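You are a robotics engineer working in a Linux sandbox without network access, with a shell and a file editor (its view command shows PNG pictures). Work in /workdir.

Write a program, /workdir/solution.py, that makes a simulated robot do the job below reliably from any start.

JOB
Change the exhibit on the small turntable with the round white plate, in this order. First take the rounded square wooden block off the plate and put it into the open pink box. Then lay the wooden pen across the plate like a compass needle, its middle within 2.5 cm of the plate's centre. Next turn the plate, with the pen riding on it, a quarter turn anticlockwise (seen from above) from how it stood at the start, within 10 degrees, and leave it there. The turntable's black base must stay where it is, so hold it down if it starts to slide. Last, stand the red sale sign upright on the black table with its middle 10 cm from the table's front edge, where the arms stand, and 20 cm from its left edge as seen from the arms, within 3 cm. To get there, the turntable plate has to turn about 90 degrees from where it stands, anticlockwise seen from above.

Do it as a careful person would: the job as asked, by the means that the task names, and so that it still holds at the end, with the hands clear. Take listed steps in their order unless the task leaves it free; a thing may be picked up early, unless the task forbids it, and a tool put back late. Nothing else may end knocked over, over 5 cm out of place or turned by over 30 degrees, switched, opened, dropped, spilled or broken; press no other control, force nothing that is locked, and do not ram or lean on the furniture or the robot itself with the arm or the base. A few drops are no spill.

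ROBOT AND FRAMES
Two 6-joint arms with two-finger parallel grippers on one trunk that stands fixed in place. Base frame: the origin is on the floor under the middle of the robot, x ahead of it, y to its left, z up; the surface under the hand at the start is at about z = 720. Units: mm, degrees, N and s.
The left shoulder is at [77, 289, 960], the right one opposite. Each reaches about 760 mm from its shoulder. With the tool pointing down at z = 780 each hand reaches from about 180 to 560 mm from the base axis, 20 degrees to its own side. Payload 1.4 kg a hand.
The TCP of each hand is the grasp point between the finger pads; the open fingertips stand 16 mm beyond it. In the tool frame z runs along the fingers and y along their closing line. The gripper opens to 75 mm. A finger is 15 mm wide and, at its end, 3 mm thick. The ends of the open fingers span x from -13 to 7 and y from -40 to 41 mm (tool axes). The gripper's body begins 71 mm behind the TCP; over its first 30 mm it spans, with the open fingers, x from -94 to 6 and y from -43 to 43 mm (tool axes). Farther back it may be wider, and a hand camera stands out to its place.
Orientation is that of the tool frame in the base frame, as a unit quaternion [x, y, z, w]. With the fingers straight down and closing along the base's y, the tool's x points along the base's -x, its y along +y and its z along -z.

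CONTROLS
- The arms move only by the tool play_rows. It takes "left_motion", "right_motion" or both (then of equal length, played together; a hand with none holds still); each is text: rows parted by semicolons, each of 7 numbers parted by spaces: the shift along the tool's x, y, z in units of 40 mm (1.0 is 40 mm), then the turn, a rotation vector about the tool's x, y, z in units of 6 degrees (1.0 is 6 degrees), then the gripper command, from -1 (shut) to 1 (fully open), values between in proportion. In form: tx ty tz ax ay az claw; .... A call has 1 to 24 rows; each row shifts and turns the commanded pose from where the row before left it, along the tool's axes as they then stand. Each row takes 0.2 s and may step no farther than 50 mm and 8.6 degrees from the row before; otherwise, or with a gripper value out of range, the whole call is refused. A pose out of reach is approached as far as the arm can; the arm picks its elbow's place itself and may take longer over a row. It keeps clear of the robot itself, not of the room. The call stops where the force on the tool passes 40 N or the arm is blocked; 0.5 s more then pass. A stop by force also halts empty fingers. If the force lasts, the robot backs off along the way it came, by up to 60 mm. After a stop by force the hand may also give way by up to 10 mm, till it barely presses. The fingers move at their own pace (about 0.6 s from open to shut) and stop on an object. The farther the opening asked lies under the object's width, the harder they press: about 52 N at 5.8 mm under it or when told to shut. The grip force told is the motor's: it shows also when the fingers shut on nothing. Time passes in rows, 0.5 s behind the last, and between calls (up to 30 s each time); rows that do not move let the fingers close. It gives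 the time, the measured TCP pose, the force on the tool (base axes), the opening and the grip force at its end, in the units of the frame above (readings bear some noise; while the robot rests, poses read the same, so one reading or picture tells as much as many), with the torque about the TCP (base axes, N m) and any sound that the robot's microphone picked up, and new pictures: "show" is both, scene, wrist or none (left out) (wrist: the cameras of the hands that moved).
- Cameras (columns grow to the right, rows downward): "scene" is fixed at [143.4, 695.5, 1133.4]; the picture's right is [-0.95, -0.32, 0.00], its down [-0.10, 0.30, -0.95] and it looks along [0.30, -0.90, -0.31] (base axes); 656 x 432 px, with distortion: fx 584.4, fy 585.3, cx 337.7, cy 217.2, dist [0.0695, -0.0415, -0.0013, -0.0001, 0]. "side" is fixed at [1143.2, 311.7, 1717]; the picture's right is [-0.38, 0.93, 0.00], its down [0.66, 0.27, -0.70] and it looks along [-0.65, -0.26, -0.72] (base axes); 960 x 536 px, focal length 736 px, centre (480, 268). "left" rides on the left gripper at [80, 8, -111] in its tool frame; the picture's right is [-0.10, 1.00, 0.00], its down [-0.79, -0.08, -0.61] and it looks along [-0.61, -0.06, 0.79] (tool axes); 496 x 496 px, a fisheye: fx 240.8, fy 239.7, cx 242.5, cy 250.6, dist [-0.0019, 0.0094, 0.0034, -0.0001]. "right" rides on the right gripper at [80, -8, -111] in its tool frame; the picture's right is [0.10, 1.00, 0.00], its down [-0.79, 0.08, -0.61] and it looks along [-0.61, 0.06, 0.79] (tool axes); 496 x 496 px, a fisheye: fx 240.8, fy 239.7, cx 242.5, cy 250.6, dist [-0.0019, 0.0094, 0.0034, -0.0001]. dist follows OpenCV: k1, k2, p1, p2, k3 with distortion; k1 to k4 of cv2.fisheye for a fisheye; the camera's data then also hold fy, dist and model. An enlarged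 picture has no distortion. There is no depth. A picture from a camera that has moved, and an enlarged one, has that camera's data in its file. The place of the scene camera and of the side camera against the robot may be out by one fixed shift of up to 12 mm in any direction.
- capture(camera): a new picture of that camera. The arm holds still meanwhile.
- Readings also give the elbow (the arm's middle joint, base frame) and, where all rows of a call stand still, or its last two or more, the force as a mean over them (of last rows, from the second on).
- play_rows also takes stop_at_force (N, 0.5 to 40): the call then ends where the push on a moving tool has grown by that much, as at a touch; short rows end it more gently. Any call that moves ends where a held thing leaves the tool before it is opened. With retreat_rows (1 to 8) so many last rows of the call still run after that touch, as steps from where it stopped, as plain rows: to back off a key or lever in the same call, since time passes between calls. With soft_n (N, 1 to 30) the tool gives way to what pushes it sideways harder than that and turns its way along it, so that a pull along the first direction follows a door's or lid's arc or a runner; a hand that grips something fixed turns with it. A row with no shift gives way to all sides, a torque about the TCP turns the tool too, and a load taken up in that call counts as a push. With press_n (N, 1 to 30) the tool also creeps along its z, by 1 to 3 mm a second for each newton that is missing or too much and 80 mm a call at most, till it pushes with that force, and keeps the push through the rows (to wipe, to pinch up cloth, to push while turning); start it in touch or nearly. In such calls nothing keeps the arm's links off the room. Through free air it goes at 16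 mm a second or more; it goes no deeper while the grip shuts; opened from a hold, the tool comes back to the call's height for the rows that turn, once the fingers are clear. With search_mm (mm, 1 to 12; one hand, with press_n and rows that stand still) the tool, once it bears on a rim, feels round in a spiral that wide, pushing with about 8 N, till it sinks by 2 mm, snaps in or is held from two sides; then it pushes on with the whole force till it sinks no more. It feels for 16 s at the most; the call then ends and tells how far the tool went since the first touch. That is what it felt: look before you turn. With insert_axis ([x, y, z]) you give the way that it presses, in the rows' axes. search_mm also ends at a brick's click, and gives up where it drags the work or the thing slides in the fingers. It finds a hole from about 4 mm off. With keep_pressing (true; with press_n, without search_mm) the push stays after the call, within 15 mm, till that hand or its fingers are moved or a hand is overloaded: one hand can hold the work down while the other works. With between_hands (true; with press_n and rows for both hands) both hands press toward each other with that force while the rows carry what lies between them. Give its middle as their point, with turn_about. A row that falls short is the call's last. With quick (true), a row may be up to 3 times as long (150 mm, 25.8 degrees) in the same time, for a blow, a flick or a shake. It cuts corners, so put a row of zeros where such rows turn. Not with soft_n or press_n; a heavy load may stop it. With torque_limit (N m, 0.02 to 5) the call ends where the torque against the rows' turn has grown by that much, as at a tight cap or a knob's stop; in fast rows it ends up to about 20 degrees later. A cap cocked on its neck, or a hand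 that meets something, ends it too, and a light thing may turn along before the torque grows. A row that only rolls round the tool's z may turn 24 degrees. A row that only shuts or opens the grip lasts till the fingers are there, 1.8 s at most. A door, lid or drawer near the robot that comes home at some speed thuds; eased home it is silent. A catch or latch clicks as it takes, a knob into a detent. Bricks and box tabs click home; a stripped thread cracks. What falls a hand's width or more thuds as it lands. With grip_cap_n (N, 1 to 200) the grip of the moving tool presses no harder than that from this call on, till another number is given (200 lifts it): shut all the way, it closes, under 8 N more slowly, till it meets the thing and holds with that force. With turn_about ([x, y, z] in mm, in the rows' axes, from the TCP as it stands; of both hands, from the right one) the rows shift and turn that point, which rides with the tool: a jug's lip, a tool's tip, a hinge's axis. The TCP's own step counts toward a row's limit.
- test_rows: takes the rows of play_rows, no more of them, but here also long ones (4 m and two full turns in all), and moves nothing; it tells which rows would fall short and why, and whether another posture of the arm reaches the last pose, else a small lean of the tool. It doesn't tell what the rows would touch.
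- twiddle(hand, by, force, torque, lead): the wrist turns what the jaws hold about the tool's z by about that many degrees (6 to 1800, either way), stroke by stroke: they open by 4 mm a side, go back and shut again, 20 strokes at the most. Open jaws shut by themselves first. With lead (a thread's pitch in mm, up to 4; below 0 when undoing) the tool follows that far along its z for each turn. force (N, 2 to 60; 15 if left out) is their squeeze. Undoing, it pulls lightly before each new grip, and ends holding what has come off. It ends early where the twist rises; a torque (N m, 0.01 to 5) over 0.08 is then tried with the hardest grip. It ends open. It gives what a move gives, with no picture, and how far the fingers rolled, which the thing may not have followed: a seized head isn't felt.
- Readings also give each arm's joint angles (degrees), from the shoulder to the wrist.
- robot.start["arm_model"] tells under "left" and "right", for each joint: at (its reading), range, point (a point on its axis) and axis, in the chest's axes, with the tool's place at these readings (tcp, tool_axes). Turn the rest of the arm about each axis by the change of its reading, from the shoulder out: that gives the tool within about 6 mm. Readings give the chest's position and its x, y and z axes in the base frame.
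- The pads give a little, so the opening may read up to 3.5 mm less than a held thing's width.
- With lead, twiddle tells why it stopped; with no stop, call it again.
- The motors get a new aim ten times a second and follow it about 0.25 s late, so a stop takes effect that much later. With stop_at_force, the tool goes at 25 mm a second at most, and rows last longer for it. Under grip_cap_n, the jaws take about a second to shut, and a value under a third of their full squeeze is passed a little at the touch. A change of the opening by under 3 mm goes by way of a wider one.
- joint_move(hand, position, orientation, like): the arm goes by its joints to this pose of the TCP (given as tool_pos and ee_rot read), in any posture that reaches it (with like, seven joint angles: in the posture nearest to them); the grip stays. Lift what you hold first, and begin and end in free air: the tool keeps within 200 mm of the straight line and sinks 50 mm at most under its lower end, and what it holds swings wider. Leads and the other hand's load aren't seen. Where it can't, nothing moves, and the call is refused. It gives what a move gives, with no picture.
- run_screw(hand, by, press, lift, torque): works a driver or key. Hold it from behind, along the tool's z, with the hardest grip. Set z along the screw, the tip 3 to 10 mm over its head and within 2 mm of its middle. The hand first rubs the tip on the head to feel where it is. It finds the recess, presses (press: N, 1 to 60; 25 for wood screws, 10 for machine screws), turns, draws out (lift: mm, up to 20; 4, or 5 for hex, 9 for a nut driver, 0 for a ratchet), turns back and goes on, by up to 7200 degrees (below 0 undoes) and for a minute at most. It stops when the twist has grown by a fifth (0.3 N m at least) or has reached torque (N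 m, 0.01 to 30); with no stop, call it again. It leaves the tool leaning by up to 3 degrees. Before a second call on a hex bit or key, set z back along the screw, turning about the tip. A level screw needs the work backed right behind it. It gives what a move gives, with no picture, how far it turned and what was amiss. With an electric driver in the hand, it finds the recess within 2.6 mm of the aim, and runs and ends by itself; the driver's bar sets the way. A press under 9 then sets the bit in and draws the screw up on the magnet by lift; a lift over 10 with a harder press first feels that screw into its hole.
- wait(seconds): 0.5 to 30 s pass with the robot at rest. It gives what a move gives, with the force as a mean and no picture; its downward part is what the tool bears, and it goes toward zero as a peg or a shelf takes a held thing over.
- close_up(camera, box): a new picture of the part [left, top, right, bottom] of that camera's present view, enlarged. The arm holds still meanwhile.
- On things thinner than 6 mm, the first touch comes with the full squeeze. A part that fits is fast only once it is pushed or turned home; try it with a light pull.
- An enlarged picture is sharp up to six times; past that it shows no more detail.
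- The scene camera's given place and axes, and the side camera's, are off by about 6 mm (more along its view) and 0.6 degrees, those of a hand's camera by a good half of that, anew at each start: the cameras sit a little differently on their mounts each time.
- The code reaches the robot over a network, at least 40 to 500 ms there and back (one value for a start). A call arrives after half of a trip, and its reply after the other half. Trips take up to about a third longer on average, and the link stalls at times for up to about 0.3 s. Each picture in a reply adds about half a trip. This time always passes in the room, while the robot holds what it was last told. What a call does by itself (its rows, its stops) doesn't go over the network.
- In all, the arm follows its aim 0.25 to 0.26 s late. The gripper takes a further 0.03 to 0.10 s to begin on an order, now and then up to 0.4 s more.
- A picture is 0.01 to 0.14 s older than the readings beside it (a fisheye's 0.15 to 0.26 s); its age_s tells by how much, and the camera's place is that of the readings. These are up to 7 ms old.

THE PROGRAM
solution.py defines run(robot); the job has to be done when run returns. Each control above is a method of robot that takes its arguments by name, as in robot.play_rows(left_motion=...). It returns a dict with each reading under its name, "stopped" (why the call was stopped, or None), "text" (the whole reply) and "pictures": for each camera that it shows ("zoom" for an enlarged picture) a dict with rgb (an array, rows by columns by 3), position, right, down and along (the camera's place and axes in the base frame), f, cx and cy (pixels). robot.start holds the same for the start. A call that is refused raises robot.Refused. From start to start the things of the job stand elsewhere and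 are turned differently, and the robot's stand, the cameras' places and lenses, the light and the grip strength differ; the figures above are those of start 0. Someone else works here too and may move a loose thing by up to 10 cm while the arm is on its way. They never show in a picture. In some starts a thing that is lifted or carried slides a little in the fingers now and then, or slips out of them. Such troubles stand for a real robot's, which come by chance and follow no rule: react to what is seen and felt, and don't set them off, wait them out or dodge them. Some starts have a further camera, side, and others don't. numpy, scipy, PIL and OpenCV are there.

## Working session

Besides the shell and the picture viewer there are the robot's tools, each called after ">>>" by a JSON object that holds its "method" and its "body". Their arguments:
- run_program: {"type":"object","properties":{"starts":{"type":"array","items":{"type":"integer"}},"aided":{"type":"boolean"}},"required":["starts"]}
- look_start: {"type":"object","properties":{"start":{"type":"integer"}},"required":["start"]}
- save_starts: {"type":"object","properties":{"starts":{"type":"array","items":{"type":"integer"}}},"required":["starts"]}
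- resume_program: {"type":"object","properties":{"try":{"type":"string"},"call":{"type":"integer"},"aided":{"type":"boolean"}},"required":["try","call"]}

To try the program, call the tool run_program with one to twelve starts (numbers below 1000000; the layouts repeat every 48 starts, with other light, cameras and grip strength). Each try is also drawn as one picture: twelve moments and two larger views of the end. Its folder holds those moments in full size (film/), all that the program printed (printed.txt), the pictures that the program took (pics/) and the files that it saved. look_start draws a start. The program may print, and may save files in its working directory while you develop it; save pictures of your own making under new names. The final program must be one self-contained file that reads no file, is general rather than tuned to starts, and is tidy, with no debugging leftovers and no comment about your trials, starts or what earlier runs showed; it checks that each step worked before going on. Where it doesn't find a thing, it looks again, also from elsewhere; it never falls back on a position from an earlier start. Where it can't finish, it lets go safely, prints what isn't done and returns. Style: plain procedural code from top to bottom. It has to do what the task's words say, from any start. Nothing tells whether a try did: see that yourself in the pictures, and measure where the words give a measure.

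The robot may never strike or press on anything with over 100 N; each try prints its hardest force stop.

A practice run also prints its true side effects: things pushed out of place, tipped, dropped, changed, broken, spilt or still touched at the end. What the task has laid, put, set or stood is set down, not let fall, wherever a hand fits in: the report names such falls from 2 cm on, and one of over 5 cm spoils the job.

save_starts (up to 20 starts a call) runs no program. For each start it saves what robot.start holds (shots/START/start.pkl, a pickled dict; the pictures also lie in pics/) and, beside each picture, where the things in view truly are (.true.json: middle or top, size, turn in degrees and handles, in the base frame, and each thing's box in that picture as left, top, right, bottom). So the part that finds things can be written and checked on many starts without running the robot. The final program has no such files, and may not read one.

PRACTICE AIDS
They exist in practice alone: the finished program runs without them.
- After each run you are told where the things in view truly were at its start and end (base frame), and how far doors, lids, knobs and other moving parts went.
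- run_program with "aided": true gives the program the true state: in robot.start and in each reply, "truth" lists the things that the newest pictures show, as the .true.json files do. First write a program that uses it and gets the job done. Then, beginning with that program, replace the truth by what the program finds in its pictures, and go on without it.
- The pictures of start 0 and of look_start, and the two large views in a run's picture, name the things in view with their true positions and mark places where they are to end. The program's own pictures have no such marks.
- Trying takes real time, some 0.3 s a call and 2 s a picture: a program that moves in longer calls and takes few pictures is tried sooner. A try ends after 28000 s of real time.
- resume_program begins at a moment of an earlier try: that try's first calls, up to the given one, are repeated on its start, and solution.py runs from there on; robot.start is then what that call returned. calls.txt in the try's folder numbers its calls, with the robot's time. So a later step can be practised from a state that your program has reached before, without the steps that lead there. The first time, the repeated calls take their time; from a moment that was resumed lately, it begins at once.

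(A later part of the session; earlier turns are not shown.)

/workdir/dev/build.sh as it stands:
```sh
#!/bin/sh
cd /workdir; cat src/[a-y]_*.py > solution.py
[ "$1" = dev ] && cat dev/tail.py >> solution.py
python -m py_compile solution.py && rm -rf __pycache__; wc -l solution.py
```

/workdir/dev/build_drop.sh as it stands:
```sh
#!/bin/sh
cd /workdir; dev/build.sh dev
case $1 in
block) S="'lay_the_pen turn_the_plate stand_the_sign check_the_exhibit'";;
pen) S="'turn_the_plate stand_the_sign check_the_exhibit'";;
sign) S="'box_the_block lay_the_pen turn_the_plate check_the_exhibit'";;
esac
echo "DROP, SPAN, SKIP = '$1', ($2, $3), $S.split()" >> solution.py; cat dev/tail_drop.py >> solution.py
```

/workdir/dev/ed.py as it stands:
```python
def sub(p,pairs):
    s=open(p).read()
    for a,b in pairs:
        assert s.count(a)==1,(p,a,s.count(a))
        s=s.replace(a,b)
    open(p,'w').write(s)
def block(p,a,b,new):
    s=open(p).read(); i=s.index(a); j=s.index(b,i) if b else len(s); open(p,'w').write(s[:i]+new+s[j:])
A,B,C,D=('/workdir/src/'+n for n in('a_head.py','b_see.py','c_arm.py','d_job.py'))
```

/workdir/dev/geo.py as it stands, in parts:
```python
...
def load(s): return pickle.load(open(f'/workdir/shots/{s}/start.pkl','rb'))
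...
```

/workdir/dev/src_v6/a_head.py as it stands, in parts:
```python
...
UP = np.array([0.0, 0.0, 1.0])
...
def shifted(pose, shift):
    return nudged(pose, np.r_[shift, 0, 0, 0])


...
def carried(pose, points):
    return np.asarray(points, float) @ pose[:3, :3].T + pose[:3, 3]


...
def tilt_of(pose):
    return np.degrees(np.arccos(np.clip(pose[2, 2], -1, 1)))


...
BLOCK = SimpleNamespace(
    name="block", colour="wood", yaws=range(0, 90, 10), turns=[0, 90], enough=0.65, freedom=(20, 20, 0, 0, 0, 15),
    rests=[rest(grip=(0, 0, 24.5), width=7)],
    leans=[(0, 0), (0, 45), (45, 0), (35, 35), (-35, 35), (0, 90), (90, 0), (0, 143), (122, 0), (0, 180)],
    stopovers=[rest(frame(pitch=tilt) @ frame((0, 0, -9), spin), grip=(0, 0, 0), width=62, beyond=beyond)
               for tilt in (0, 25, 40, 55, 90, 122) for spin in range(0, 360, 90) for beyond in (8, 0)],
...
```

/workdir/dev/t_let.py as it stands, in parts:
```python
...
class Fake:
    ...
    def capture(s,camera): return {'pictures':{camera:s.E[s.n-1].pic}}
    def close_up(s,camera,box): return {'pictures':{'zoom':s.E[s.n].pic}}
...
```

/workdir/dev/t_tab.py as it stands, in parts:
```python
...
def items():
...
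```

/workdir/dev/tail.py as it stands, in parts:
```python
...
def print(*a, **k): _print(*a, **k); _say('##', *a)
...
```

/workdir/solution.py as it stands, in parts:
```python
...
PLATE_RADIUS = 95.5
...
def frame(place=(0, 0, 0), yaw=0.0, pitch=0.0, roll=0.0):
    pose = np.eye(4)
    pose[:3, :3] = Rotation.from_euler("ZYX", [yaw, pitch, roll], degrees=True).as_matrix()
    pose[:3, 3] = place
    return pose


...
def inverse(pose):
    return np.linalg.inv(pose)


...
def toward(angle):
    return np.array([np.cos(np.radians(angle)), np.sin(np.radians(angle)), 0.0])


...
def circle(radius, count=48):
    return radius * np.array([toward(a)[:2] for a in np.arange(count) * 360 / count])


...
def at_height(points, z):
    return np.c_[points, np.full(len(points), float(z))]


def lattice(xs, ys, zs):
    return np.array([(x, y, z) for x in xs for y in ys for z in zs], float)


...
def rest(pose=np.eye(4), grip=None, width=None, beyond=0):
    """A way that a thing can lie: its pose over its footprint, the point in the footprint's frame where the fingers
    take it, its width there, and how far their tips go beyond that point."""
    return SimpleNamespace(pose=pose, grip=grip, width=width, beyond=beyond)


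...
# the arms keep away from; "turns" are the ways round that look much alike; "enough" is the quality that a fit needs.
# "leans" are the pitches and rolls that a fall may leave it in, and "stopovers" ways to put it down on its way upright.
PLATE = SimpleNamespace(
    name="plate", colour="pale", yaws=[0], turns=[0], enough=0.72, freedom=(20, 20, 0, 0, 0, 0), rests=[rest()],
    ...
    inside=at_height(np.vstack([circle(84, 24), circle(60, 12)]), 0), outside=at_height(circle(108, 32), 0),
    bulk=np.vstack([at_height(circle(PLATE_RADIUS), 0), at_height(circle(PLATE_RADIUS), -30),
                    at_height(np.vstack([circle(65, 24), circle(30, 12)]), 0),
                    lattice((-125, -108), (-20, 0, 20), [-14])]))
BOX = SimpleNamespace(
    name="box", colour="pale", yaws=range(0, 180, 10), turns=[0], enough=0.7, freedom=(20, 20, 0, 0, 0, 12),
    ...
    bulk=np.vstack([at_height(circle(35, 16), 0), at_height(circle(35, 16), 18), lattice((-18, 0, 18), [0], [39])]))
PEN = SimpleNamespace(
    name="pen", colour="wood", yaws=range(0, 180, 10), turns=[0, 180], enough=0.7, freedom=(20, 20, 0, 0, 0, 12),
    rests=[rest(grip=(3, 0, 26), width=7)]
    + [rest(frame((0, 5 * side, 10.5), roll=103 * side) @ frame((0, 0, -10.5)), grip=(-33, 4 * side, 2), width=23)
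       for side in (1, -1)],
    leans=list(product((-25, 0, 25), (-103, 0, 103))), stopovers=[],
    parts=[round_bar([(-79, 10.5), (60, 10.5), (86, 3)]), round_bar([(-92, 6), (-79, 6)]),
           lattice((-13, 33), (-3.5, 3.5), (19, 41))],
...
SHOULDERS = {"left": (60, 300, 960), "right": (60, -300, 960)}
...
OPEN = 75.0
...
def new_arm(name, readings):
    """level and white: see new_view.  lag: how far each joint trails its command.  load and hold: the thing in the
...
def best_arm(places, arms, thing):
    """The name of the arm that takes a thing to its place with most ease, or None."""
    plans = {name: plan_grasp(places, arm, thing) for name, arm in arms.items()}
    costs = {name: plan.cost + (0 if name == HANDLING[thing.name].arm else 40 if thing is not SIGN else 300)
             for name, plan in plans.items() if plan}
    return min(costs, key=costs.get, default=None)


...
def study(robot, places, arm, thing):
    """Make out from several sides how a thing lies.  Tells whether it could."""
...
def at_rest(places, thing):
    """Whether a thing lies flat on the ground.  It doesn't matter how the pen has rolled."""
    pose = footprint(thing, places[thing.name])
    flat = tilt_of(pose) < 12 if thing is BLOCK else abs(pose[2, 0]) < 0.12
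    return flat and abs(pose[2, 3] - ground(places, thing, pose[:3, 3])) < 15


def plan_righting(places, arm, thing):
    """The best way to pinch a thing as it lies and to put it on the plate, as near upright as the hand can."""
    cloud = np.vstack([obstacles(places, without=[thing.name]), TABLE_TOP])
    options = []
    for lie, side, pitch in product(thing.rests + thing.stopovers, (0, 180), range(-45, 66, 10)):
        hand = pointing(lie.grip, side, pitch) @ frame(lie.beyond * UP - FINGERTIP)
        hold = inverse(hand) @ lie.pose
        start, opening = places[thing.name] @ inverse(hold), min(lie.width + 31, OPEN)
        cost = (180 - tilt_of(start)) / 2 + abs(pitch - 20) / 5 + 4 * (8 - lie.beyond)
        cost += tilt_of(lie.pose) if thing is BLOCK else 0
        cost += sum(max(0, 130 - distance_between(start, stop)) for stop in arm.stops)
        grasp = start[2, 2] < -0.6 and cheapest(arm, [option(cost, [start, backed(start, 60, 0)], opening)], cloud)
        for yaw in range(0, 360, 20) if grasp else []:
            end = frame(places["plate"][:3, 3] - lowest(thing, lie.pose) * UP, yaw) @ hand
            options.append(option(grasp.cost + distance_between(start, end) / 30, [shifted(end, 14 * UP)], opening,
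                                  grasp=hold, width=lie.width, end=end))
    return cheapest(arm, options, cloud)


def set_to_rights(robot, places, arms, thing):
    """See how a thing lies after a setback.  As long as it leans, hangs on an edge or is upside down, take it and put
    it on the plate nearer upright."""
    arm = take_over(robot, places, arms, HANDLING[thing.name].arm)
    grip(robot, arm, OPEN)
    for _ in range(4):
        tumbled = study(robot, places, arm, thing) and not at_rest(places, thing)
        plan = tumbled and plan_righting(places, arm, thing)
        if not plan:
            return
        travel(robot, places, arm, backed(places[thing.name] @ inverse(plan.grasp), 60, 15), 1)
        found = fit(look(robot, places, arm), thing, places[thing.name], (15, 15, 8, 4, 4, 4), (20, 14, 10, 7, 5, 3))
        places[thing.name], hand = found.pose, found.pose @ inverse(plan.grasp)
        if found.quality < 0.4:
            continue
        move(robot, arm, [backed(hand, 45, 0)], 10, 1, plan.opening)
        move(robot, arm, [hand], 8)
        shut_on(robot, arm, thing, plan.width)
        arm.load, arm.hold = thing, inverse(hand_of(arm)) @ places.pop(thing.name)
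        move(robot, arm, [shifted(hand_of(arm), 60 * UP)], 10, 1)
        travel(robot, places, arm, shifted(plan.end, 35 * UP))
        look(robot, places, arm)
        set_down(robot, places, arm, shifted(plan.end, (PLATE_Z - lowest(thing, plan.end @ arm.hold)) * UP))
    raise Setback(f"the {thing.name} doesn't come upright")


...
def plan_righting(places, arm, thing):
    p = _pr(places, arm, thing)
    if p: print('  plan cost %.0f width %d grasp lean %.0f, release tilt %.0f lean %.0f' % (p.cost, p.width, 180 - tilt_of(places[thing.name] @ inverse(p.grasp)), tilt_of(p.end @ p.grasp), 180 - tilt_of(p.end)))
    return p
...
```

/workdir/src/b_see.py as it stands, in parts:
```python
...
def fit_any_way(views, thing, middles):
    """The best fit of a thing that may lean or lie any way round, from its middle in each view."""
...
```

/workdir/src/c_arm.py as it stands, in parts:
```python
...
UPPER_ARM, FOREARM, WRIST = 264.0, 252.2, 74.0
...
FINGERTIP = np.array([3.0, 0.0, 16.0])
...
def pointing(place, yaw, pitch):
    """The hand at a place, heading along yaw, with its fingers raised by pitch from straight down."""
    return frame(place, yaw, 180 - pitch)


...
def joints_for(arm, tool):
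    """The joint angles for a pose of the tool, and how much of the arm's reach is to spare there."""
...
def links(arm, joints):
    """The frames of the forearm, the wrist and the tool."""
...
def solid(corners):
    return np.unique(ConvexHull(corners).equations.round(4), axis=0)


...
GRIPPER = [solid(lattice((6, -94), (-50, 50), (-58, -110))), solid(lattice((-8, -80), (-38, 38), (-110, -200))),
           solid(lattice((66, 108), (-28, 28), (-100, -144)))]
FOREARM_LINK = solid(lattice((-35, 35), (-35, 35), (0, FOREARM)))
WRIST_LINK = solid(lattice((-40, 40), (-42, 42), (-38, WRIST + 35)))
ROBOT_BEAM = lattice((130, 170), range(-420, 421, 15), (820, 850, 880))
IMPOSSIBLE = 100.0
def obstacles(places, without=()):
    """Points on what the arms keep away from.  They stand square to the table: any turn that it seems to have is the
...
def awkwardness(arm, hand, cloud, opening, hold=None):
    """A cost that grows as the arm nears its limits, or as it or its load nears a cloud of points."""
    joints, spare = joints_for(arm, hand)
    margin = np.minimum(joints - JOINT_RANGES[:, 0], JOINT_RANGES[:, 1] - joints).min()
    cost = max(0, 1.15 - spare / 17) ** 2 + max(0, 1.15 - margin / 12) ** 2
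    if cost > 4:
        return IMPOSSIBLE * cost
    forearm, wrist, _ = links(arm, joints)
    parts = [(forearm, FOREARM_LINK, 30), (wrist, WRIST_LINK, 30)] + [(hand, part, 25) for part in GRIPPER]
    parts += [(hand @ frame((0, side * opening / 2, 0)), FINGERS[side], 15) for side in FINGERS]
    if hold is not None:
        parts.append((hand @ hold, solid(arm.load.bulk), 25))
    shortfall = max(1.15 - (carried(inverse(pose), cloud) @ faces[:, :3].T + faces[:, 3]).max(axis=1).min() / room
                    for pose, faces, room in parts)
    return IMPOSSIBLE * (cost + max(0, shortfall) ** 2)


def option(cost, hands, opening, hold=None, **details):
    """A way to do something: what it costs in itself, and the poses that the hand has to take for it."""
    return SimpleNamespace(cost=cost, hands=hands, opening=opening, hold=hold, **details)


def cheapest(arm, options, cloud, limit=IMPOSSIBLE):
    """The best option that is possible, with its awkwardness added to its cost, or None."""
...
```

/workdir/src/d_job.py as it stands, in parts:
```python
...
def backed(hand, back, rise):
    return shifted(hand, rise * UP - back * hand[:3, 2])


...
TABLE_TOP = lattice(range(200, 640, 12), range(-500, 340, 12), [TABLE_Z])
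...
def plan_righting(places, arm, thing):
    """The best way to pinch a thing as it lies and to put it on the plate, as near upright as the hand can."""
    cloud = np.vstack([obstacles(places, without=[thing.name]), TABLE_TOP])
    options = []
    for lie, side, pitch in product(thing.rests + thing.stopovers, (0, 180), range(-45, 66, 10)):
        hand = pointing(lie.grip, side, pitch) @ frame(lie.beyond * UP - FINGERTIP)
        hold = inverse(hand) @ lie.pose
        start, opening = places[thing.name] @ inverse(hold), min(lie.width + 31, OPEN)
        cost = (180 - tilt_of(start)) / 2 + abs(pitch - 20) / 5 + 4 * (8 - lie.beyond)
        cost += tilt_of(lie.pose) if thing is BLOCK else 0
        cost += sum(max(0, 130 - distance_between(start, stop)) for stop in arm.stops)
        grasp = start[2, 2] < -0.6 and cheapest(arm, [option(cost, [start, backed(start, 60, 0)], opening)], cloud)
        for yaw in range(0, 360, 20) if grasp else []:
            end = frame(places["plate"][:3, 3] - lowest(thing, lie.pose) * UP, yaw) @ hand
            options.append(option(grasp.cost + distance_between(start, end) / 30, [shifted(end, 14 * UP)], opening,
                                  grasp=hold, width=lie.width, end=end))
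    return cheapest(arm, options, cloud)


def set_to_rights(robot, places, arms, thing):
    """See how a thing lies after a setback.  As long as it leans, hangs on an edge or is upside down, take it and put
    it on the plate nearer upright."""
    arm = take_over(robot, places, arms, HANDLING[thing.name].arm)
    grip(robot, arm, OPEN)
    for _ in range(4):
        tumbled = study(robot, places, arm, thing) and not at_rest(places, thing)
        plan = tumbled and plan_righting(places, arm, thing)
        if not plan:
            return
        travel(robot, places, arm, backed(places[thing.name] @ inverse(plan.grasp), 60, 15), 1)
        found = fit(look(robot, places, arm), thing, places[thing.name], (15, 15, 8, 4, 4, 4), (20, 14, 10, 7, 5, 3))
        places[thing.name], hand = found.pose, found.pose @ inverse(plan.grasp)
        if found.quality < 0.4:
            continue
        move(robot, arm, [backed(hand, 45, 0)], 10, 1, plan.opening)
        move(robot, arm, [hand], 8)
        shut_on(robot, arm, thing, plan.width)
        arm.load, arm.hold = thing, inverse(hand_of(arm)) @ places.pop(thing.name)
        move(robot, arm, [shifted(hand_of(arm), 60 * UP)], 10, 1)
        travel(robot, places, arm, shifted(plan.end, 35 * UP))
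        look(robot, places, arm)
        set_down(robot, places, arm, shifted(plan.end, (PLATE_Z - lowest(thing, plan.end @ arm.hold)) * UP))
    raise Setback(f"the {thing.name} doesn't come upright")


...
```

```bash
cd /workdir; cat > dev/t_gap.py <<'E'
import pickle, sys, glob
import numpy as np
from scipy.spatial.transform import Rotation as R
for d in sorted(glob.glob('runs/029_*')+glob.glob('runs/030_*')):
    start, log = pickle.load(open(d+'/log.pkl','rb'))
    for n,(name,kw,rep) in enumerate(log):
        if name!='play_rows': continue
        for h in 'left','right':
            m=kw.get(h+'_motion')
            if m and m.count(';')==2 and m.split()[-1]=='-1.0000' and rep[h+'_finger_gap']>14:
                nx=log[n+1][2]; t=[t for t in rep.get('truth',[]) if t['name']=='wooden pen']
                p=np.array(rep[h+'_tool_pos'])+R.from_quat(rep[h+'_ee_rot']).apply([3,0,16])
                print(d[5:],n+1,'gap',rep[h+'_finger_gap'],'grip',rep[h+'_gripper_force'],'tip read',p.round(1),'F',rep[h+'_wrist_force'],'-> gap',nx[h+'_finger_gap'], t and t[0]['centre'])
E
python dev/t_gap.py
```

```text
029_start166 73 gap 24.4 grip 49.7 tip read [404.9 -35.  764.8] F [-1.1, 1.4, 1.3] -> gap 24.4 [429.0, -67.0, 771.0]
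029_start167 84 gap 24.0 grip 54.4 tip read [488.8  76.6 730.5] F [-2.0, 0.4, 2.9] -> gap 24.0 [519.0, 79.0, 728.0]
029_start169 73 gap 24.0 grip 55.6 tip read [463.9 -51.4 765.7] F [-2.0, 1.9, 2.6] -> gap 24.0 [483.0, -73.0, 771.0]
029_start169 79 gap 24.0 grip 55.5 tip read [464.  -71.9 780.4] F [-0.3, -1.8, 1.4] -> gap 24.0 [473.0, -99.0, 785.0]
029_start173 68 gap 24.0 grip 54.1 tip read [379.7 118.4 720. ] F [0.0, 0.6, 2.0] -> gap 24.0 [416.0, 118.0, 728.0]
029_start176 67 gap 23.9 grip 51.9 tip read [410.2  40.1 767.1] F [0.3, 0.3, 3.5] -> gap 23.9 [432.0, 20.0, 771.0]
029_start176 74 gap 23.9 grip 51.7 tip read [394.1  12.5 779.9] F [-0.2, 0.4, 1.9] -> gap 23.9 [423.0, -1.0, 782.0]
030_start178 95 gap 24.3 grip 54.7 tip read [399.7  56.1 720.9] F [0.0, 0.5, 1.7] -> gap 0.0 [437.0, 60.0, 728.0]
030_start178 117 gap 24.2 grip 54.8 tip read [398.9  63.7 720.7] F [0.9, -0.2, 2.6] -> gap 0.0 [437.0, 65.0, 728.0]
030_start178 139 gap 24.3 grip 55.5 tip read [392.3  65.2 719.1] F [-0.1, 1.5, 1.9] -> gap 24.3 [433.0, 66.0, 728.0]
030_start179 71 gap 24.0 grip 57.3 tip read [303.4 111.  731.3] F [-0.3, 0.1, 3.2] -> gap 24.0 [312.0, 84.0, 728.0]
030_start179 77 gap 24.0 grip 57.9 tip read [393.3 -39.  791.9] F [1.6, -1.0, -0.3] -> gap 24.0 [431.0, -42.0, 783.0]
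030_start181 95 gap 24.1 grip 53.3 tip read [488.5 128.1 731.6] F [2.8, -1.8, 2.5] -> gap 24.1 [523.0, 125.0, 728.0]
030_start181 102 gap 24.1 grip 53.5 tip read [442.5 -95.3 791.3] F [4.3, -4.4, 0.3] -> gap 24.1 [482.0, -92.0, 784.0]
030_start182 95 gap 24.4 grip 52.3 tip read [411.5 127.2 723.9] F [0.7, -1.3, 1.4] -> gap 24.3 [441.0, 99.0, 728.0]
030_start183 67 gap 24.0 grip 53.0 tip read [369.9 144.2 724.6] F [0.3, -0.7, 3.3] -> gap 24.0 [405.0, 154.0, 728.0]
030_start185 48 gap 24.0 grip 60.2 tip read [318.7 111.4 727. ] F [-2.3, 2.1, 1.3] -> gap 24.0 [355.0, 111.0, 728.0]
030_start185 52 gap 24.0 grip 59.4 tip read [387.9 165.2 784.8] F [-3.3, 1.1, 0.4] -> gap 24.0 [420.0, 152.0, 786.0]
030_start185 86 gap 24.2 grip 60.1 tip read [387.5 163.1 722.3] F [0.9, 0.6, 1.8] -> gap 24.1 [421.0, 151.0, 728.0]
030_start185 91 gap 24.1 grip 60.0 tip read [456.7  28.2 778.8] F [1.1, -0.1, 0.4] -> gap 24.1 [475.0, 0.0, 782.0]
030_start186 71 gap 24.1 grip 50.3 tip read [294.8  45.7 725. ] F [0.8, 0.3, 2.7] -> gap 0.0 [311.0, 89.0, 728.0]
030_start186 95 gap 24.1 grip 49.9 tip read [293.   44.1 725.2] F [-0.5, 0.5, 2.3] -> gap 24.1 [308.0, 85.0, 728.0]
030_start186 101 gap 24.1 grip 49.8 tip read [454.2 -77.1 786.5] F [-1.4, 1.0, 0.7] -> gap 24.1 [423.0, -56.0, 786.0]
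```

```bash
cd /workdir; cat > /tmp/e4.py <<'E'
exec(open('dev/ed.py').read())
sub(A, [('''    bulk=np.vstack([at_height(circle(PLATE_RADIUS), 0), at_height(circle(PLATE_RADIUS), -30),
                    at_height(np.vstack([circle(65, 24), circle(30, 12)]), 0),
                    lattice((-125, -108), (-20, 0, 20), [-14])]))
''','''    bulk=np.vstack([at_height(np.vstack([circle(PLATE_RADIUS), circle(87), circle(77), circle(60, 24), circle(30, 12)]), 0),
                    at_height(circle(PLATE_RADIUS), -30), lattice((-125, -108), (-20, 0, 20), [-14])]))
'''),
('''    bulk=np.vstack([at_height(np.vstack([circle(PLATE_RADIUS), circle(87), circle(77), circle(60, 24), circle(30, 12)]), 0),
                    at_height(circle(PLATE_RADIUS), -30), lattice((-125, -108), (-20, 0, 20), [-14])]))
''','''    bulk=np.vstack([*(at_height(circle(radius, int(radius / 2)), 0) for radius in (PLATE_RADIUS, 87, 77, 60, 30)),
                    at_height(circle(PLATE_RADIUS), -30), lattice((-125, -108), (-20, 0, 20), [-14])]))
'''),
('''PEN = SimpleNamespace(
''','''PEN_ROLLED = {side: frame((0, 5 * side, 10.5), roll=103 * side) @ frame((0, 0, -10.5)) for side in (1, -1)}
PEN = SimpleNamespace(
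'''),
('''    rests=[rest(grip=(3, 0, 26), width=7)]
    + [rest(frame((0, 5 * side, 10.5), roll=103 * side) @ frame((0, 0, -10.5)), grip=(-33, 4 * side, 2), width=23)
       for side in (1, -1)],
    leans=list(product((-25, 0, 25), (-103, 0, 103))), stopovers=[],
''','''    rests=[rest(grip=(3, 0, 26), width=7)] + [rest(pose, (-33, 4 * side, 2), 23) for side, pose in PEN_ROLLED.items()],
    leans=list(product((-25, 0, 25), (-103, 0, 103))),
    stopovers=[rest(pose, (end, 4 * side, 2), 23) for side, pose in [(0, frame()), *PEN_ROLLED.items()]
               for end in (-70, 52)],
'''),
('''# "leans" are the pitches and rolls that a fall may leave it in, and "stopovers" ways to put it down on its way upright.
''','''# "leans" are the pitches and rolls that a fall may leave it in, and "stopovers" more ways to take it up from there and
# put it down again.
'''),
])
sub(D, [('''        tumbled = study(robot, places, arm, thing) and not at_rest(places, thing)
        plan = tumbled and plan_righting(places, arm, thing)
''','''        awkward = study(robot, places, arm, thing) and not (at_rest(places, thing) and best_arm(places, arms, thing))
        plan = awkward and plan_righting(places, arm, thing)
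'''),
('''    """See how a thing lies after a setback.  As long as it leans, hangs on an edge or is upside down, take it and put
    it on the plate nearer upright."""''','''    """See how a thing lies after a setback.  As long as it leans, is upside down or is too close to something for the
    usual grasp, take it as it can be taken and put it on the plate nearer upright."""'''),
('''        start, opening = places[thing.name] @ inverse(hold), min(lie.width + 31, OPEN)''','''        start, opening = places[thing.name] @ inverse(hold), min(lie.width + 26, OPEN)'''),
])
E
python /tmp/e4.py; dev/build.sh; awk 'length>120' solution.py
cat > dev/t_near.py <<'E'
exec(open('solution.py').read())
import pickle,time
start, log = pickle.load(open('runs/030_start182/log.pkl','rb'))
arms={n:new_arm(n,start) for n in SHOULDERS}
for lie in 0,1,2:
  for d in 100,110,120,130,140:
    row=[]
    for bearing,skew in (90,0),(120,0),(60,0),(100,20),(100,-20):
        places={'plate':frame((430,-50,762)),'table':frame((210,370,720)),'sign':frame((650,100,720),90)}
        places['pen']=frame(np.r_[430,-50,720]+d*toward(bearing),bearing-90+skew)@PEN.rests[lie].pose
        a=best_arm(places,arms,PEN); p=None if a else plan_righting(places,arms['left'],PEN)
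        row.append(a or (p and 'R%.0f'%p.cost))
    print(lie,d,row,flush=True)
E
time python dev/t_near.py
```

```text
1346 solution.py
0 100 [None, None, None, 'R183', None]
0 110 [None, None, None, 'R181', 'R160']
0 120 ['left', 'left', 'left', 'left', 'left']
0 130 ['left', 'left', 'left', 'left', 'left']
0 140 ['left', 'left', 'left', 'left', 'left']
1 100 [None, None, None, 'R172', None]
1 110 [None, None, 'R173', None, 'left']
1 120 ['left', 'R194', 'left', None, 'left']
1 130 ['left', 'left', 'left', 'R175', 'left']
1 140 ['left', 'left', 'left', 'left', 'left']
2 100 [None, None, None, None, None]
2 110 [None, None, None, 'R168', None]
2 120 [None, None, None, 'R175', 'left']
2 130 ['left', None, 'left', 'R183', 'left']
2 140 ['left', 'left', 'left', None, 'left']
real	1m39.432s
user	1m39.340s
sys	0m0.103s
```

```bash
cd /workdir; sed -i 's/stopovers=\[rest(pose, (end, 4 \* side, 2), 23)/stopovers=[rest(pose, (end, 4 * side, 5), 23)/; s/for end in (-70, 52)\]/for end in (-72, 54)]/' src/a_head.py; sed -i 's/min(lie.width + 26, OPEN)/min(lie.width + 22, OPEN)/' src/d_job.py; dev/build.sh; time python dev/t_near.py
```

```text
1346 solution.py
0 100 [None, None, None, 'R181', None]
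0 110 [None, 'R181', 'R162', 'R166', 'R167']
0 120 ['left', 'left', 'left', 'left', 'left']
0 130 ['left', 'left', 'left', 'left', 'left']
0 140 ['left', 'left', 'left', 'left', 'left']
1 100 [None, None, None, 'R149', None]
1 110 [None, 'R166', 'R176', 'R146', 'left']
1 120 ['left', 'R171', 'left', 'R156', 'left']
1 130 ['left', 'left', 'left', 'R179', 'left']
1 140 ['left', 'left', 'left', 'left', 'left']
2 100 [None, None, None, 'R169', None]
2 110 [None, None, 'R165', 'R175', 'R168']
2 120 [None, 'R156', 'R170', 'R156', 'left']
2 130 ['left', 'R149', 'left', 'R145', 'left']
2 140 ['left', 'left', 'left', 'R151', 'left']
real	1m57.818s
user	1m56.275s
sys	0m0.070s
```

```bash
cd /workdir; sed -i 's/min(lie.width + 22, OPEN)/np.clip(lie.width + 22, 38, OPEN)/' src/d_job.py; dev/build_drop.sh block 0.3 0.75; grep -n "import" solution.py | head -20
```

```text
1410 solution.py
8:from contextlib import suppress
9:from itertools import product
10:from types import SimpleNamespace
12:import cv2
13:import numpy as np
14:from scipy.ndimage import gaussian_filter, gaussian_filter1d, grey_closing, grey_dilation, label, map_coordinates
15:from scipy.spatial import ConvexHull
16:from scipy.spatial.transform import Rotation
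1350:import pickle as _pk, sys as _sys, traceback as _tb, time as _time
```

>>> {"method": "resume_program", "body": {"try": "runs/028_start157", "call": 31, "aided": true}}

```text
start 157: the program ran to its end; ended at 273 s after 102 calls; force stops 0; side effects: soap tipped; picture: runs/031_start157/film.png
truly, at the start (base frame, mm): wooden soap bar middle [430.0, -110.0, 782.0], turned -90.0 degrees; gift box top [408.0, -314.0, 724.0], turned 78.0 degrees; wooden pen middle [349.0, 183.0, 741.0], turned 0.0 degrees; show turntable top top [430.0, -100.0, 762.0], turned -90.0 degrees; turntable plate middle [430.0, -100.0, 758.0], turned to 0.0 degrees (shut 0.0, open 360.0); sale sign middle [603.0, 53.0, 805.0], turned -90.0 degrees; display table front strip top [355.0, -350.0, 720.0], turned -90.0 degrees; show turntable middle [411.0, -100.0, 736.0], turned -90.0 degrees; turntable key middle [318.0, -100.0, 745.0], slid to -0.0 (shut 0.0, open 3.0); gift box middle [408.0, -314.0, 746.0], turned 78.0 degrees; near case latch middle [683.0, -374.0, 888.0], turned to 176.0 degrees (shut 0.0, open 176.0)
truly, at the end (base frame, mm): wooden soap bar middle [420.0, -250.0, 765.0], turned -160.0 degrees; gift box top [408.0, -314.0, 724.0], turned 78.0 degrees; wooden pen middle [349.0, 183.0, 741.0], turned 0.0 degrees; show turntable top top [430.0, -100.0, 762.0], turned -90.0 degrees; turntable plate middle [430.0, -100.0, 758.0], turned to 0.3 degrees (shut 0.0, open 360.0); sale sign middle [603.0, 53.0, 805.0], turned -90.0 degrees; display table front strip top [355.0, -350.0, 720.0], turned -90.0 degrees; show turntable middle [411.0, -100.0, 736.0], turned -90.0 degrees; gift box middle [408.0, -314.0, 746.0], turned 78.0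 degrees; turntable key middle [318.0, -100.0, 745.0], slid to -0.0 (shut 0.0, open 3.0); near case latch middle [683.0, -374.0, 888.0], turned to 176.0 degrees (shut 0.0, open 176.0)
truly, parts that move: turntable plate turns from 0 (shut) to 360 (open) degrees: 0 at the start, 0 to 0.3 on the way, 0.3 at the end; turntable key slides from 0 (shut) to 3 (open) mm: -0 at the start, -0 to -0 on the way, -0 at the end; near case latch turns from 0 (shut) to 176 (open) degrees: 176 at the start, 176 to 176 on the way, 176 at the end
setback: the arm has no clear way to the block
study q1.06 [ 412. -246.  764.] y16 t57 TRUE ([420.0, -250.0, 765.0], -160.0, 56)
  plan cost 102 width 7 grasp lean 41, release tilt 0 lean 25
setback: the right arm was stopped: stopped in row 14 (right hand): the arm was blocked; the commanded pose is now the measured one
study q1.09 [ 415. -244.  763.] y17 t57 TRUE ([420.0, -250.0, 765.0], -160.0, 56)
  plan cost 163 width 7 grasp lean 41, release tilt 0 lean 25
setback: the right arm was stopped: stopped in row 14 (right hand): the arm was blocked; the commanded pose is now the measured one
study q1.06 [ 412. -246.  763.] y17 t57 TRUE ([420.0, -250.0, 765.0], -160.0, 56)
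  plan cost 213 width 7 grasp lean 41, release tilt 0 lean 25
setback: the right arm was stopped: stopped in row 14 (right hand): the arm was blocked; the commanded pose is now the measured one
study q1.07 [ 416. -243.  763.] y17 t57 TRUE ([420.0, -250.0, 765.0], -160.0, 56)
  plan cost 272 width 7 grasp lean 41, release tilt 0 lean 25
setback: the right arm was stopped: stopped in row 4 (right hand): the arm was blocked (forearm on something outside); the commanded pose is now the measured one
study q1.08 [ 411. -245.  763.] y16 t57 TRUE ([420.0, -250.0, 765.0], -160.0, 56)
  plan cost 328 width 7 grasp lean 41, release tilt 0 lean 25
setback: the right arm was stopped: stopped in row 11 (right hand): the arm was blocked; the commanded pose is now the measured one
not done: box the block,  skip,  skip,  skip,  skip
calls 102 pictures 37 cpu 67
```

```bash
cd /workdir; grep -n -e table -e 'set_to_rights>move' -e 'set_to_rights>travel' runs/031_start157/trace.txt | cut -c1-200 | head; sed -n 76,82p runs/028_start157/calls.txt | cut -c1-200; cp solution.py /tmp/sol_drop.py; cat > solution.py <<'E'
from PIL import Image
def run(robot):
    print(robot.start['text'][:900])
    for cam in 'scene','side','left','right':
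        try:
            p=robot.capture(camera=cam)['pictures'][cam]; Image.fromarray(p['rgb']).save('my_%s.png'%cam)
        except Exception as e: print(cam,e)
    p=robot.close_up(camera='scene',box=[200,30,420,230])['pictures']['zoom']; Image.fromarray(p['rgb']).save('my_zoom.png')
E
```

```text
10:    table q0.83 at [201.7 315.1 720. ] yaw 5 tilt 0
80:34-34 r set_to_rights>travel>move 1 [ 422 -297  840] y49 p41 err [3.4 5.7 7.8] 5.3 gap 75.1 F [1 0 1]
110:50-50 r set_to_rights>travel>move 1 [ 426 -294  839] y50 p41 err [1.  9.  3.5] 8.3 gap 75.1 F [3 0 0]
140:65-65 r set_to_rights>travel>move 1 [ 422 -297  840] y49 p41 err [1.5 6.6 6.1] 6.7 gap 75.1 F [ 0 -1  0]
170:81-82 r set_to_rights>travel>move 1 [ 426 -294  839] y50 p41 err [ 7.2  2.6 15.3] 3.0 gap 75.1 F [-6  5  9]
174:84-84 r set_to_rights>move 1 [ 431 -285  814] y50 p41 err [ 9.5 -6.4 34.8] 5.5 gap 45.1 F [2 0 1]
204:99-99 r set_to_rights>travel>move 1 [ 422 -296  838] y49 p41 err [10.6  5.2 16.6] 3.7 gap 75.1 F [-1  0  0]
76 162.9 s play_rows
77 163.9 s play_rows
78 164.0 s capture
79 165.7 s play_rows
80 167.2 s play_rows
81 168.6 s play_rows
82 170.3 s play_rows
```

>>> {"method": "resume_program", "body": {"try": "runs/028_start157", "call": 79, "aided": true}}

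```text
start 157: the program ran to its end; ended at 167 s after 5 calls; force stops 0; side effects: soap tipped; case is still touched; picture: runs/032_start157/film.png
truly, at the start (base frame, mm): wooden soap bar middle [430.0, -110.0, 782.0], turned -90.0 degrees; gift box top [408.0, -314.0, 724.0], turned 78.0 degrees; wooden pen middle [349.0, 183.0, 741.0], turned 0.0 degrees; show turntable top top [430.0, -100.0, 762.0], turned -90.0 degrees; turntable plate middle [430.0, -100.0, 758.0], turned to 0.0 degrees (shut 0.0, open 360.0); sale sign middle [603.0, 53.0, 805.0], turned -90.0 degrees; display table front strip top [355.0, -350.0, 720.0], turned -90.0 degrees; show turntable middle [411.0, -100.0, 736.0], turned -90.0 degrees; turntable key middle [318.0, -100.0, 745.0], slid to -0.0 (shut 0.0, open 3.0); gift box middle [408.0, -314.0, 746.0], turned 78.0 degrees; near case latch middle [683.0, -374.0, 888.0], turned to 176.0 degrees (shut 0.0, open 176.0)
truly, at the end (base frame, mm): wooden soap bar middle [420.0, -250.0, 765.0], turned -160.0 degrees; gift box top [408.0, -314.0, 724.0], turned 78.0 degrees; wooden pen middle [349.0, 183.0, 741.0], turned 0.0 degrees; show turntable top top [430.0, -100.0, 762.0], turned -90.0 degrees; turntable plate middle [430.0, -100.0, 758.0], turned to 0.3 degrees (shut 0.0, open 360.0); sale sign middle [603.0, 53.0, 805.0], turned -90.0 degrees; display table front strip top [355.0, -350.0, 720.0], turned -90.0 degrees; show turntable middle [411.0, -100.0, 736.0], turned -90.0 degrees; gift box middle [408.0, -314.0, 746.0], turned 78.0 degrees; turntable key middle [318.0, -100.0, 745.0], slid to -0.0 (shut 0.0, open 3.0); near case latch middle [683.0, -374.0, 888.0], turned to 176.0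 degrees (shut 0.0, open 176.0); wooden screwdriver middle [726.0, -495.0, 925.0], turned 180.0 degrees; large wooden spanner middle [737.0, -568.0, 931.0], turned 1.0 degrees
truly, parts that move: turntable plate turns from 0 (shut) to 360 (open) degrees: 0 at the start, 0 to 0.3 on the way, 0.3 at the end; turntable key slides from 0 (shut) to 3 (open) mm: -0 at the start, -0 to -0 on the way, -0 at the end; near case latch turns from 0 (shut) to 176 (open) degrees: 176 at the start, 176 to 176 on the way, 176 at the end
clock: 165.7
left_tool_pos: [322.4, 312.6, 979.5]
left_ee_rot: [0.002, 0.994, 0.001, 0.111]
left_wrist_force: [-0.4, -0.8, 0.5]
left_wrist_torque: [-0.03, 0.01, 0.0]
left_finger_gap: 75.1
left_gripper_force: 0.2
left_joint angles: [-2.6, -4.2, 0.0, 107.9, 63.6, 89.5, -2.8]
left_elbow: [60.9, 300.0, 1222.9]
right_tool_pos: [443.4, -291.0, 844.7]
right_ee_rot: [-0.331, 0.874, 0.351, 0.058]
right_wrist_force: [-9.5, 2.0, 15.5]
right_wrist_torque: [0.0, 0.11, 0.02]
right_finger_gap: 38.1
right_gripper_force: 0.2
right_joint angles: [-9.7, 51.4, 0.0, 68.7, 77.7, 51.7, -57.5]
right_elbow: [282.9, -338.0, 1124.9]
right joints allow a turn about the tool's z of: [180.0, -60.0]
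the right forearm leant on something, up to 27 N
chest position: [-0.8, 0.3, 959.9]
chest axes: [[1.0, 0.0, 0.0008], [0.0, 1.0, -0.0003], [-0.0008, 0.0003, 1.0]]
hardest press of base, trunk or arm so far: 31 N
stops so fa
```

```bash
cd /workdir; cp /tmp/sol_drop.py solution.py; ls runs/032_start157 runs/032_start157/pics; python -c "
from PIL import Image
import glob
d='runs/032_start157/'
ims=[Image.open(f) for f in [d+'my_zoom.png',d+'my_left.png']]
W=sum(i.width for i in ims);H=max(i.height for i in ims)
o=Image.new('RGB',(W,H));x=0
for i in ims:o.paste(i,(x,0));x+=i.width
o.point(lambda v:255*(v/255)**0.6).save('dev/o.png')"
```

```text
runs/032_start157:
calls.txt
film
film.png
my_left.png
my_right.png
my_scene.png
my_side.png
my_zoom.png
pics
printed.txt
solution.py

runs/032_start157/pics:
101_scene.json
101_scene.png
102_side.json
102_side.png
103_left.json
103_left.png
104_right.json
104_right.png
105_zoom.json
105_zoom.png
```

View /workdir/dev/o.png

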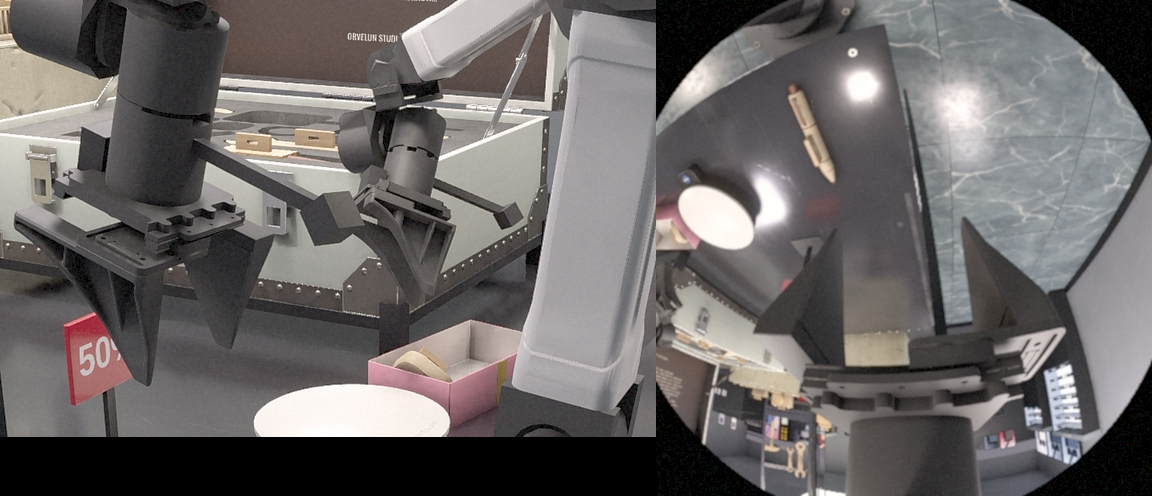

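```bash
cd /workdir; cat > /tmp/e5.py <<'E'
exec(open('dev/ed.py').read())
sub(C, [('''WRIST_LINK = solid(lattice((-40, 40), (-42, 42), (-38, WRIST + 35)))
''','''WRIST_LINK = [solid(lattice((-40, 40), (-42, 42), (-38, WRIST + 35))),
              solid(lattice((-98, -40), (-33, 33), (WRIST - 33, WRIST + 33)))]
'''),
('''    parts = [(forearm, FOREARM_LINK, 30), (wrist, WRIST_LINK, 30)] + [(hand, part, 25) for part in GRIPPER]
''','''    parts = [(forearm, FOREARM_LINK, 30)] + [(wrist, part, 30) for part in WRIST_LINK]
    parts += [(hand, part, 25) for part in GRIPPER]
''')])
E
python /tmp/e5.py; dev/build.sh; cat > dev/t157.py <<'E'
import pickle, sys, json
exec(open('solution.py').read())
np.set_printoptions(precision=1, suppress=True, linewidth=200)
start, log = pickle.load(open('runs/028_start157/log.pkl','rb'))
arms = {n:new_arm(n, log[78][2]) for n in SHOULDERS}
cam=json.load(open('runs/032_start157/pics/105_zoom.json')); im=cv2.imread('runs/032_start157/my_zoom.png'); im=(255*(im/255)**0.6).astype(np.uint8)
R=np.array([cam[k] for k in('right','down','along')])
def px(p): q=(p-cam['position'])@R.T; return np.c_[cam['f']*q[:,0]/q[:,2]+cam['cx'],cam['f']*q[:,1]/q[:,2]+cam['cy']]
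cloud=obstacles({'table':frame((210,320,720))})
for u,v in px(cloud): cv2.circle(im,(int(u),int(v)),2,(0,255,255),-1)
for arm in arms.values():
    f,w,t=links(arm,joints_for(arm,arm.tool)[0])
    for pose,c,col in (w,lattice((-98, -40), (-33, 33), (WRIST - 33, WRIST + 33)),(0,0,255)),(w,lattice((-40, 40), (-42, 42), (-38, WRIST + 35)),(0,255,0)),(t,lattice((-8, -80), (-38, 38), (-110, -200)),(255,0,0)):
        cv2.polylines(im,[cv2.convexHull(px(carried(pose,c)).astype(np.int32))],True,col,1)
        faces=solid(c); print(arm.name,col,(carried(inverse(pose), cloud) @ faces[:, :3].T + faces[:, 3]).max(axis=1).min())
cv2.imwrite('dev/o.png',cv2.resize(im,None,fx=1.6,fy=1.6))
E
python dev/t157.py
```

```text
1348 solution.py
left (0, 0, 255) 26.58890812085758
left (0, 255, 0) 74.58105961762055
left (255, 0, 0) 72.08852355447345
right (0, 0, 255) -17.185272503450364
right (0, 255, 0) -5.482629019772503
right (255, 0, 0) 0.6118091763814704
```

View /workdir/dev/o.png

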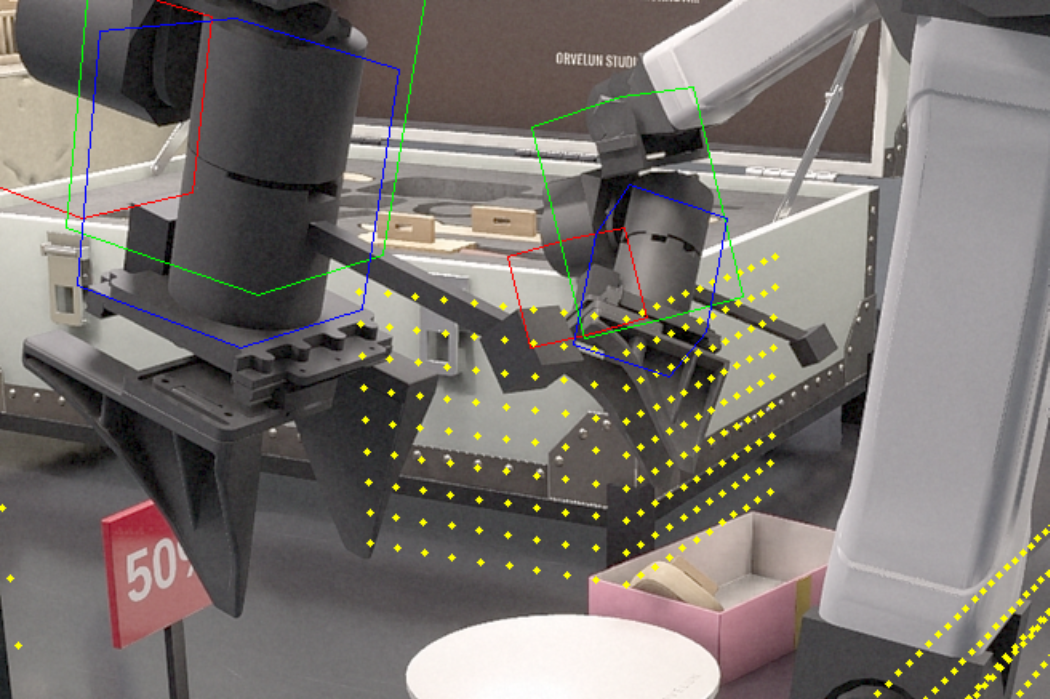

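```bash
cd /workdir; sed -i 's/solid(lattice((-98, -40), (-33, 33), (WRIST - 33, WRIST + 33)))/solid(lattice((-88, -40), (-30, 30), (WRIST - 30, WRIST + 30)))/' src/c_arm.py; dev/build.sh; cat > dev/t157b.py <<'E'
import pickle, sys, json
exec(open('solution.py').read())
np.set_printoptions(precision=1, suppress=True, linewidth=200)
start, log = pickle.load(open('runs/028_start157/log.pkl','rb'))
arms = {n:new_arm(n, log[74][2]) for n in SHOULDERS}
views, middles, name, t = pickle.load(open('runs/028_start157/study1.pkl','rb'))
f=fit_any_way(views,BLOCK,middles)
places={'plate':frame((432.5,-102,762)),'table':frame((432.5-248.8,-102+395,720),5),'box':frame((404,-310,720),76),'block':f.pose,'sign':frame((603,53,720),90),'pen':frame((349,183,720))}
thing=BLOCK
for arm in arms.values():
    p=plan_righting(places,arm,BLOCK)
    print(arm.name, p and (p.cost,p.width,180 - tilt_of(places[thing.name] @ inverse(p.grasp)), tilt_of(p.end @ p.grasp), (places[thing.name] @ inverse(p.grasp))[:3,2]))
arm=arms['right']; cloud = np.vstack([obstacles(places, without=[thing.name]), TABLE_TOP])
for lie, side, pitch in product(thing.rests, (0, 180), range(-45, 66, 10)):
    hand = pointing(lie.grip, side, pitch) @ frame(lie.beyond * UP - FINGERTIP)
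    start=places['block']@inverse(inverse(hand)@lie.pose)
    print(side,pitch,start[:3,2],round(awkwardness(arm,start,cloud,38)),round(awkwardness(arm,start,cloud[:1],38)),joints_for(arm,start)[0])
E
python dev/t157b.py
```

```text
1348 solution.pyTraceback (most recent call last):
  File "/workdir/dev/t157b.py", line 5, in <module>
    arms = {n:new_arm(n, log[74][2]) for n in SHOULDERS}
              ~~~~~~~^^^^^^^^^^^^^^^
  File "<string>", line 577, in new_arm
  File "<string>", line 582, in note
KeyError: 'left_tool_pos'
```

```bash
cd /workdir; sed -i 's/log\[74\]/log[73]/' dev/t157b.py; python dev/t157b.py
```

```text
left None
right None
0 -45 [-0.4  0.4 -0.8] 58 4 [  1.4  61.3  52.1  90.5 -24.7 -52.2]
0 -35 [-0.3  0.5 -0.8] 20 0 [ -2.   54.8  63.8  80.  -31.4 -52.5]
0 -25 [-0.1  0.6 -0.8] 70 0 [ -5.4  49.4  74.4  69.7 -38.4 -52.3]
0 -15 [ 0.   0.7 -0.7] 153 0 [ -8.9  45.2  84.3  58.8 -45.6 -51.3]
0 -5 [ 0.1  0.8 -0.6] 171 0 [-12.2  42.1  93.7  46.5 -53.  -48.9]
0 5 [ 0.3  0.8 -0.5] 244 0 [-15.3  40.2 103.   31.3 -60.4 -44.1]
0 15 [ 0.4  0.8 -0.4] 160 0 [-18.1  40.1 112.7   9.6 -67.3 -34.5]
0 25 [ 0.5  0.8 -0.2] 311 0 [-20.4  44.5 122.8 -26.  -72.7 -15.3]
0 35 [ 0.6  0.8 -0.1] 510 218 [-21.9  59.4 127.6 -77.9 -74.   15.5]
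0 45 [0.7 0.7 0.1] 2343 2343 [ -22.5   76.8  122.4 -118.3  -69.6   42.2]
0 55 [0.7 0.7 0.2] 4249 4249 [ -21.9   88.6  115.3 -138.4  -61.4   56.2]
0 65 [0.8 0.6 0.3] 5420 5420 [ -19.9   97.4  108.9 -148.5  -51.    62.2]
180 -45 [0.7 0.7 0.1] 3305 3305 [ -16.8   98.7  113.3 -129.2  -63.9 -139.8]
180 -35 [ 0.6  0.8 -0.1] 2378 2378 [ -20.2   84.2  123.9 -100.9  -72.3 -162.7]
180 -25 [ 0.5  0.8 -0.2] 2167 2167 [-22.   63.3 127.3 -44.9 -73.7 160.1]
180 -15 [ 0.4  0.8 -0.4] 624 624 [-22.5  52.6 120.5  -0.1 -68.2 134.2]
180 -5 [ 0.3  0.8 -0.5] 636 241 [-21.8  48.2 113.4  24.1 -60.4 122.8]
180 5 [ 0.1  0.8 -0.6] 442 135 [-20.1  45.9 106.9  39.8 -52.  118.1]
180 15 [ 0.   0.7 -0.7] 250 104 [-17.8  45.  100.   51.8 -43.7 116.4]
180 25 [-0.1  0.6 -0.8] 165 100 [-15.   45.5  92.6  62.3 -35.6 116.2]
180 35 [-0.3  0.5 -0.8] 165 112 [-11.9  47.4  84.4  72.  -27.9 116.9]
180 45 [-0.4  0.4 -0.8] 300 135 [ -8.5  50.6  75.4  81.5 -20.4 118.1]
180 55 [-0.5  0.3 -0.8] 280 169 [ -5.1  55.1  65.4  91.2 -13.4 119.8]
180 65 [-0.6  0.1 -0.8] 241 215 [ -1.6  61.1  53.9 101.4  -6.7 121.8]
```

```bash
cd /workdir; cat >> dev/t157b.py <<'E'
print()
lie=BLOCK.rests[0]
for pitch in -45,-35,-25:
    hand = pointing(lie.grip, 0, pitch) @ frame(lie.beyond * UP - FINGERTIP)
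    start=places['block']@inverse(inverse(hand)@lie.pose)
    print(pitch,[round(awkwardness(arm,backed(start,b,0),cloud,38)) for b in (0,20,40,60)], joints_for(arm,backed(start,60,0)), [round(awkwardness(arm,shifted(frame(places['plate'][:3,3],yaw)@hand,14*UP),cloud,38)) for yaw in range(0,360,20)])
E
python dev/t157b.py | tail -4
```

```text
-45 [58, 42, 112, 234] (array([ -1.7,  64.4,  34.4, 106.3, -23.5, -55.3]), np.float64(23.091349763272262)) [5106, 6309, 6167, 4736, 2594, 612, 14, 17, 159, 1233, 3078, 2659, 942, 117, 58, 48, 1084, 3036]
-35 [20, 40, 91, 195] (array([ -6. ,  54.8,  52. ,  94. , -30.1, -56.9]), np.float64(52.17234318153106)) [3011, 3861, 3759, 2755, 1360, 64, 0, 0, 141, 1141, 3014, 2573, 866, 58, 2, 2, 184, 1632]
-25 [70, 152, 289, 297] (array([-10.5,  48. ,  65.6,  83.7, -37.1, -58.5]), np.float64(82.24896790869462)) [1393, 1868, 1810, 1256, 355, 0, 0, 0, 169, 1135, 2996, 2551, 870, 80, 0, 0, 4, 711]
```

```bash
cd /workdir; cat > /tmp/e6.py <<'E'
exec(open('dev/ed.py').read())
sub(D, [('''        grasp = start[2, 2] < -0.6 and cheapest(arm, [option(cost, [start, backed(start, 60, 0)], opening)], cloud)
''','''        depth = 28 + lie.width / 3
        hands = [start, backed(start, depth, 0), backed(start, depth, 35)]
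        grasp = start[2, 2] < -0.6 and cheapest(arm, [option(cost, hands, opening)], cloud)
'''),
('''grasp=hold, width=lie.width, end=end))''','''grasp=hold, width=lie.width, depth=depth, end=end))'''),
('''backed(places[thing.name] @ inverse(plan.grasp), 60, 15), 1)''','''backed(places[thing.name] @ inverse(plan.grasp), plan.depth, 35), 1)'''),
('''[backed(hand, 45, 0)], 10, 1, plan.opening)''','''[backed(hand, plan.depth, 0)], 10, 1, plan.opening)'''),
])
E
python /tmp/e6.py; dev/build.sh; python dev/t157b.py | head -2;  dev/build_drop.sh block 0.3 0.75; echo "_D['done']=1" >> solution.py
```

```text
1350 solution.py
left None
right (np.float64(143.28003684291758), 7, np.float64(36.04382149134747), np.float64(0.0), array([-0.3,  0.5, -0.8]))
1414 solution.py
```

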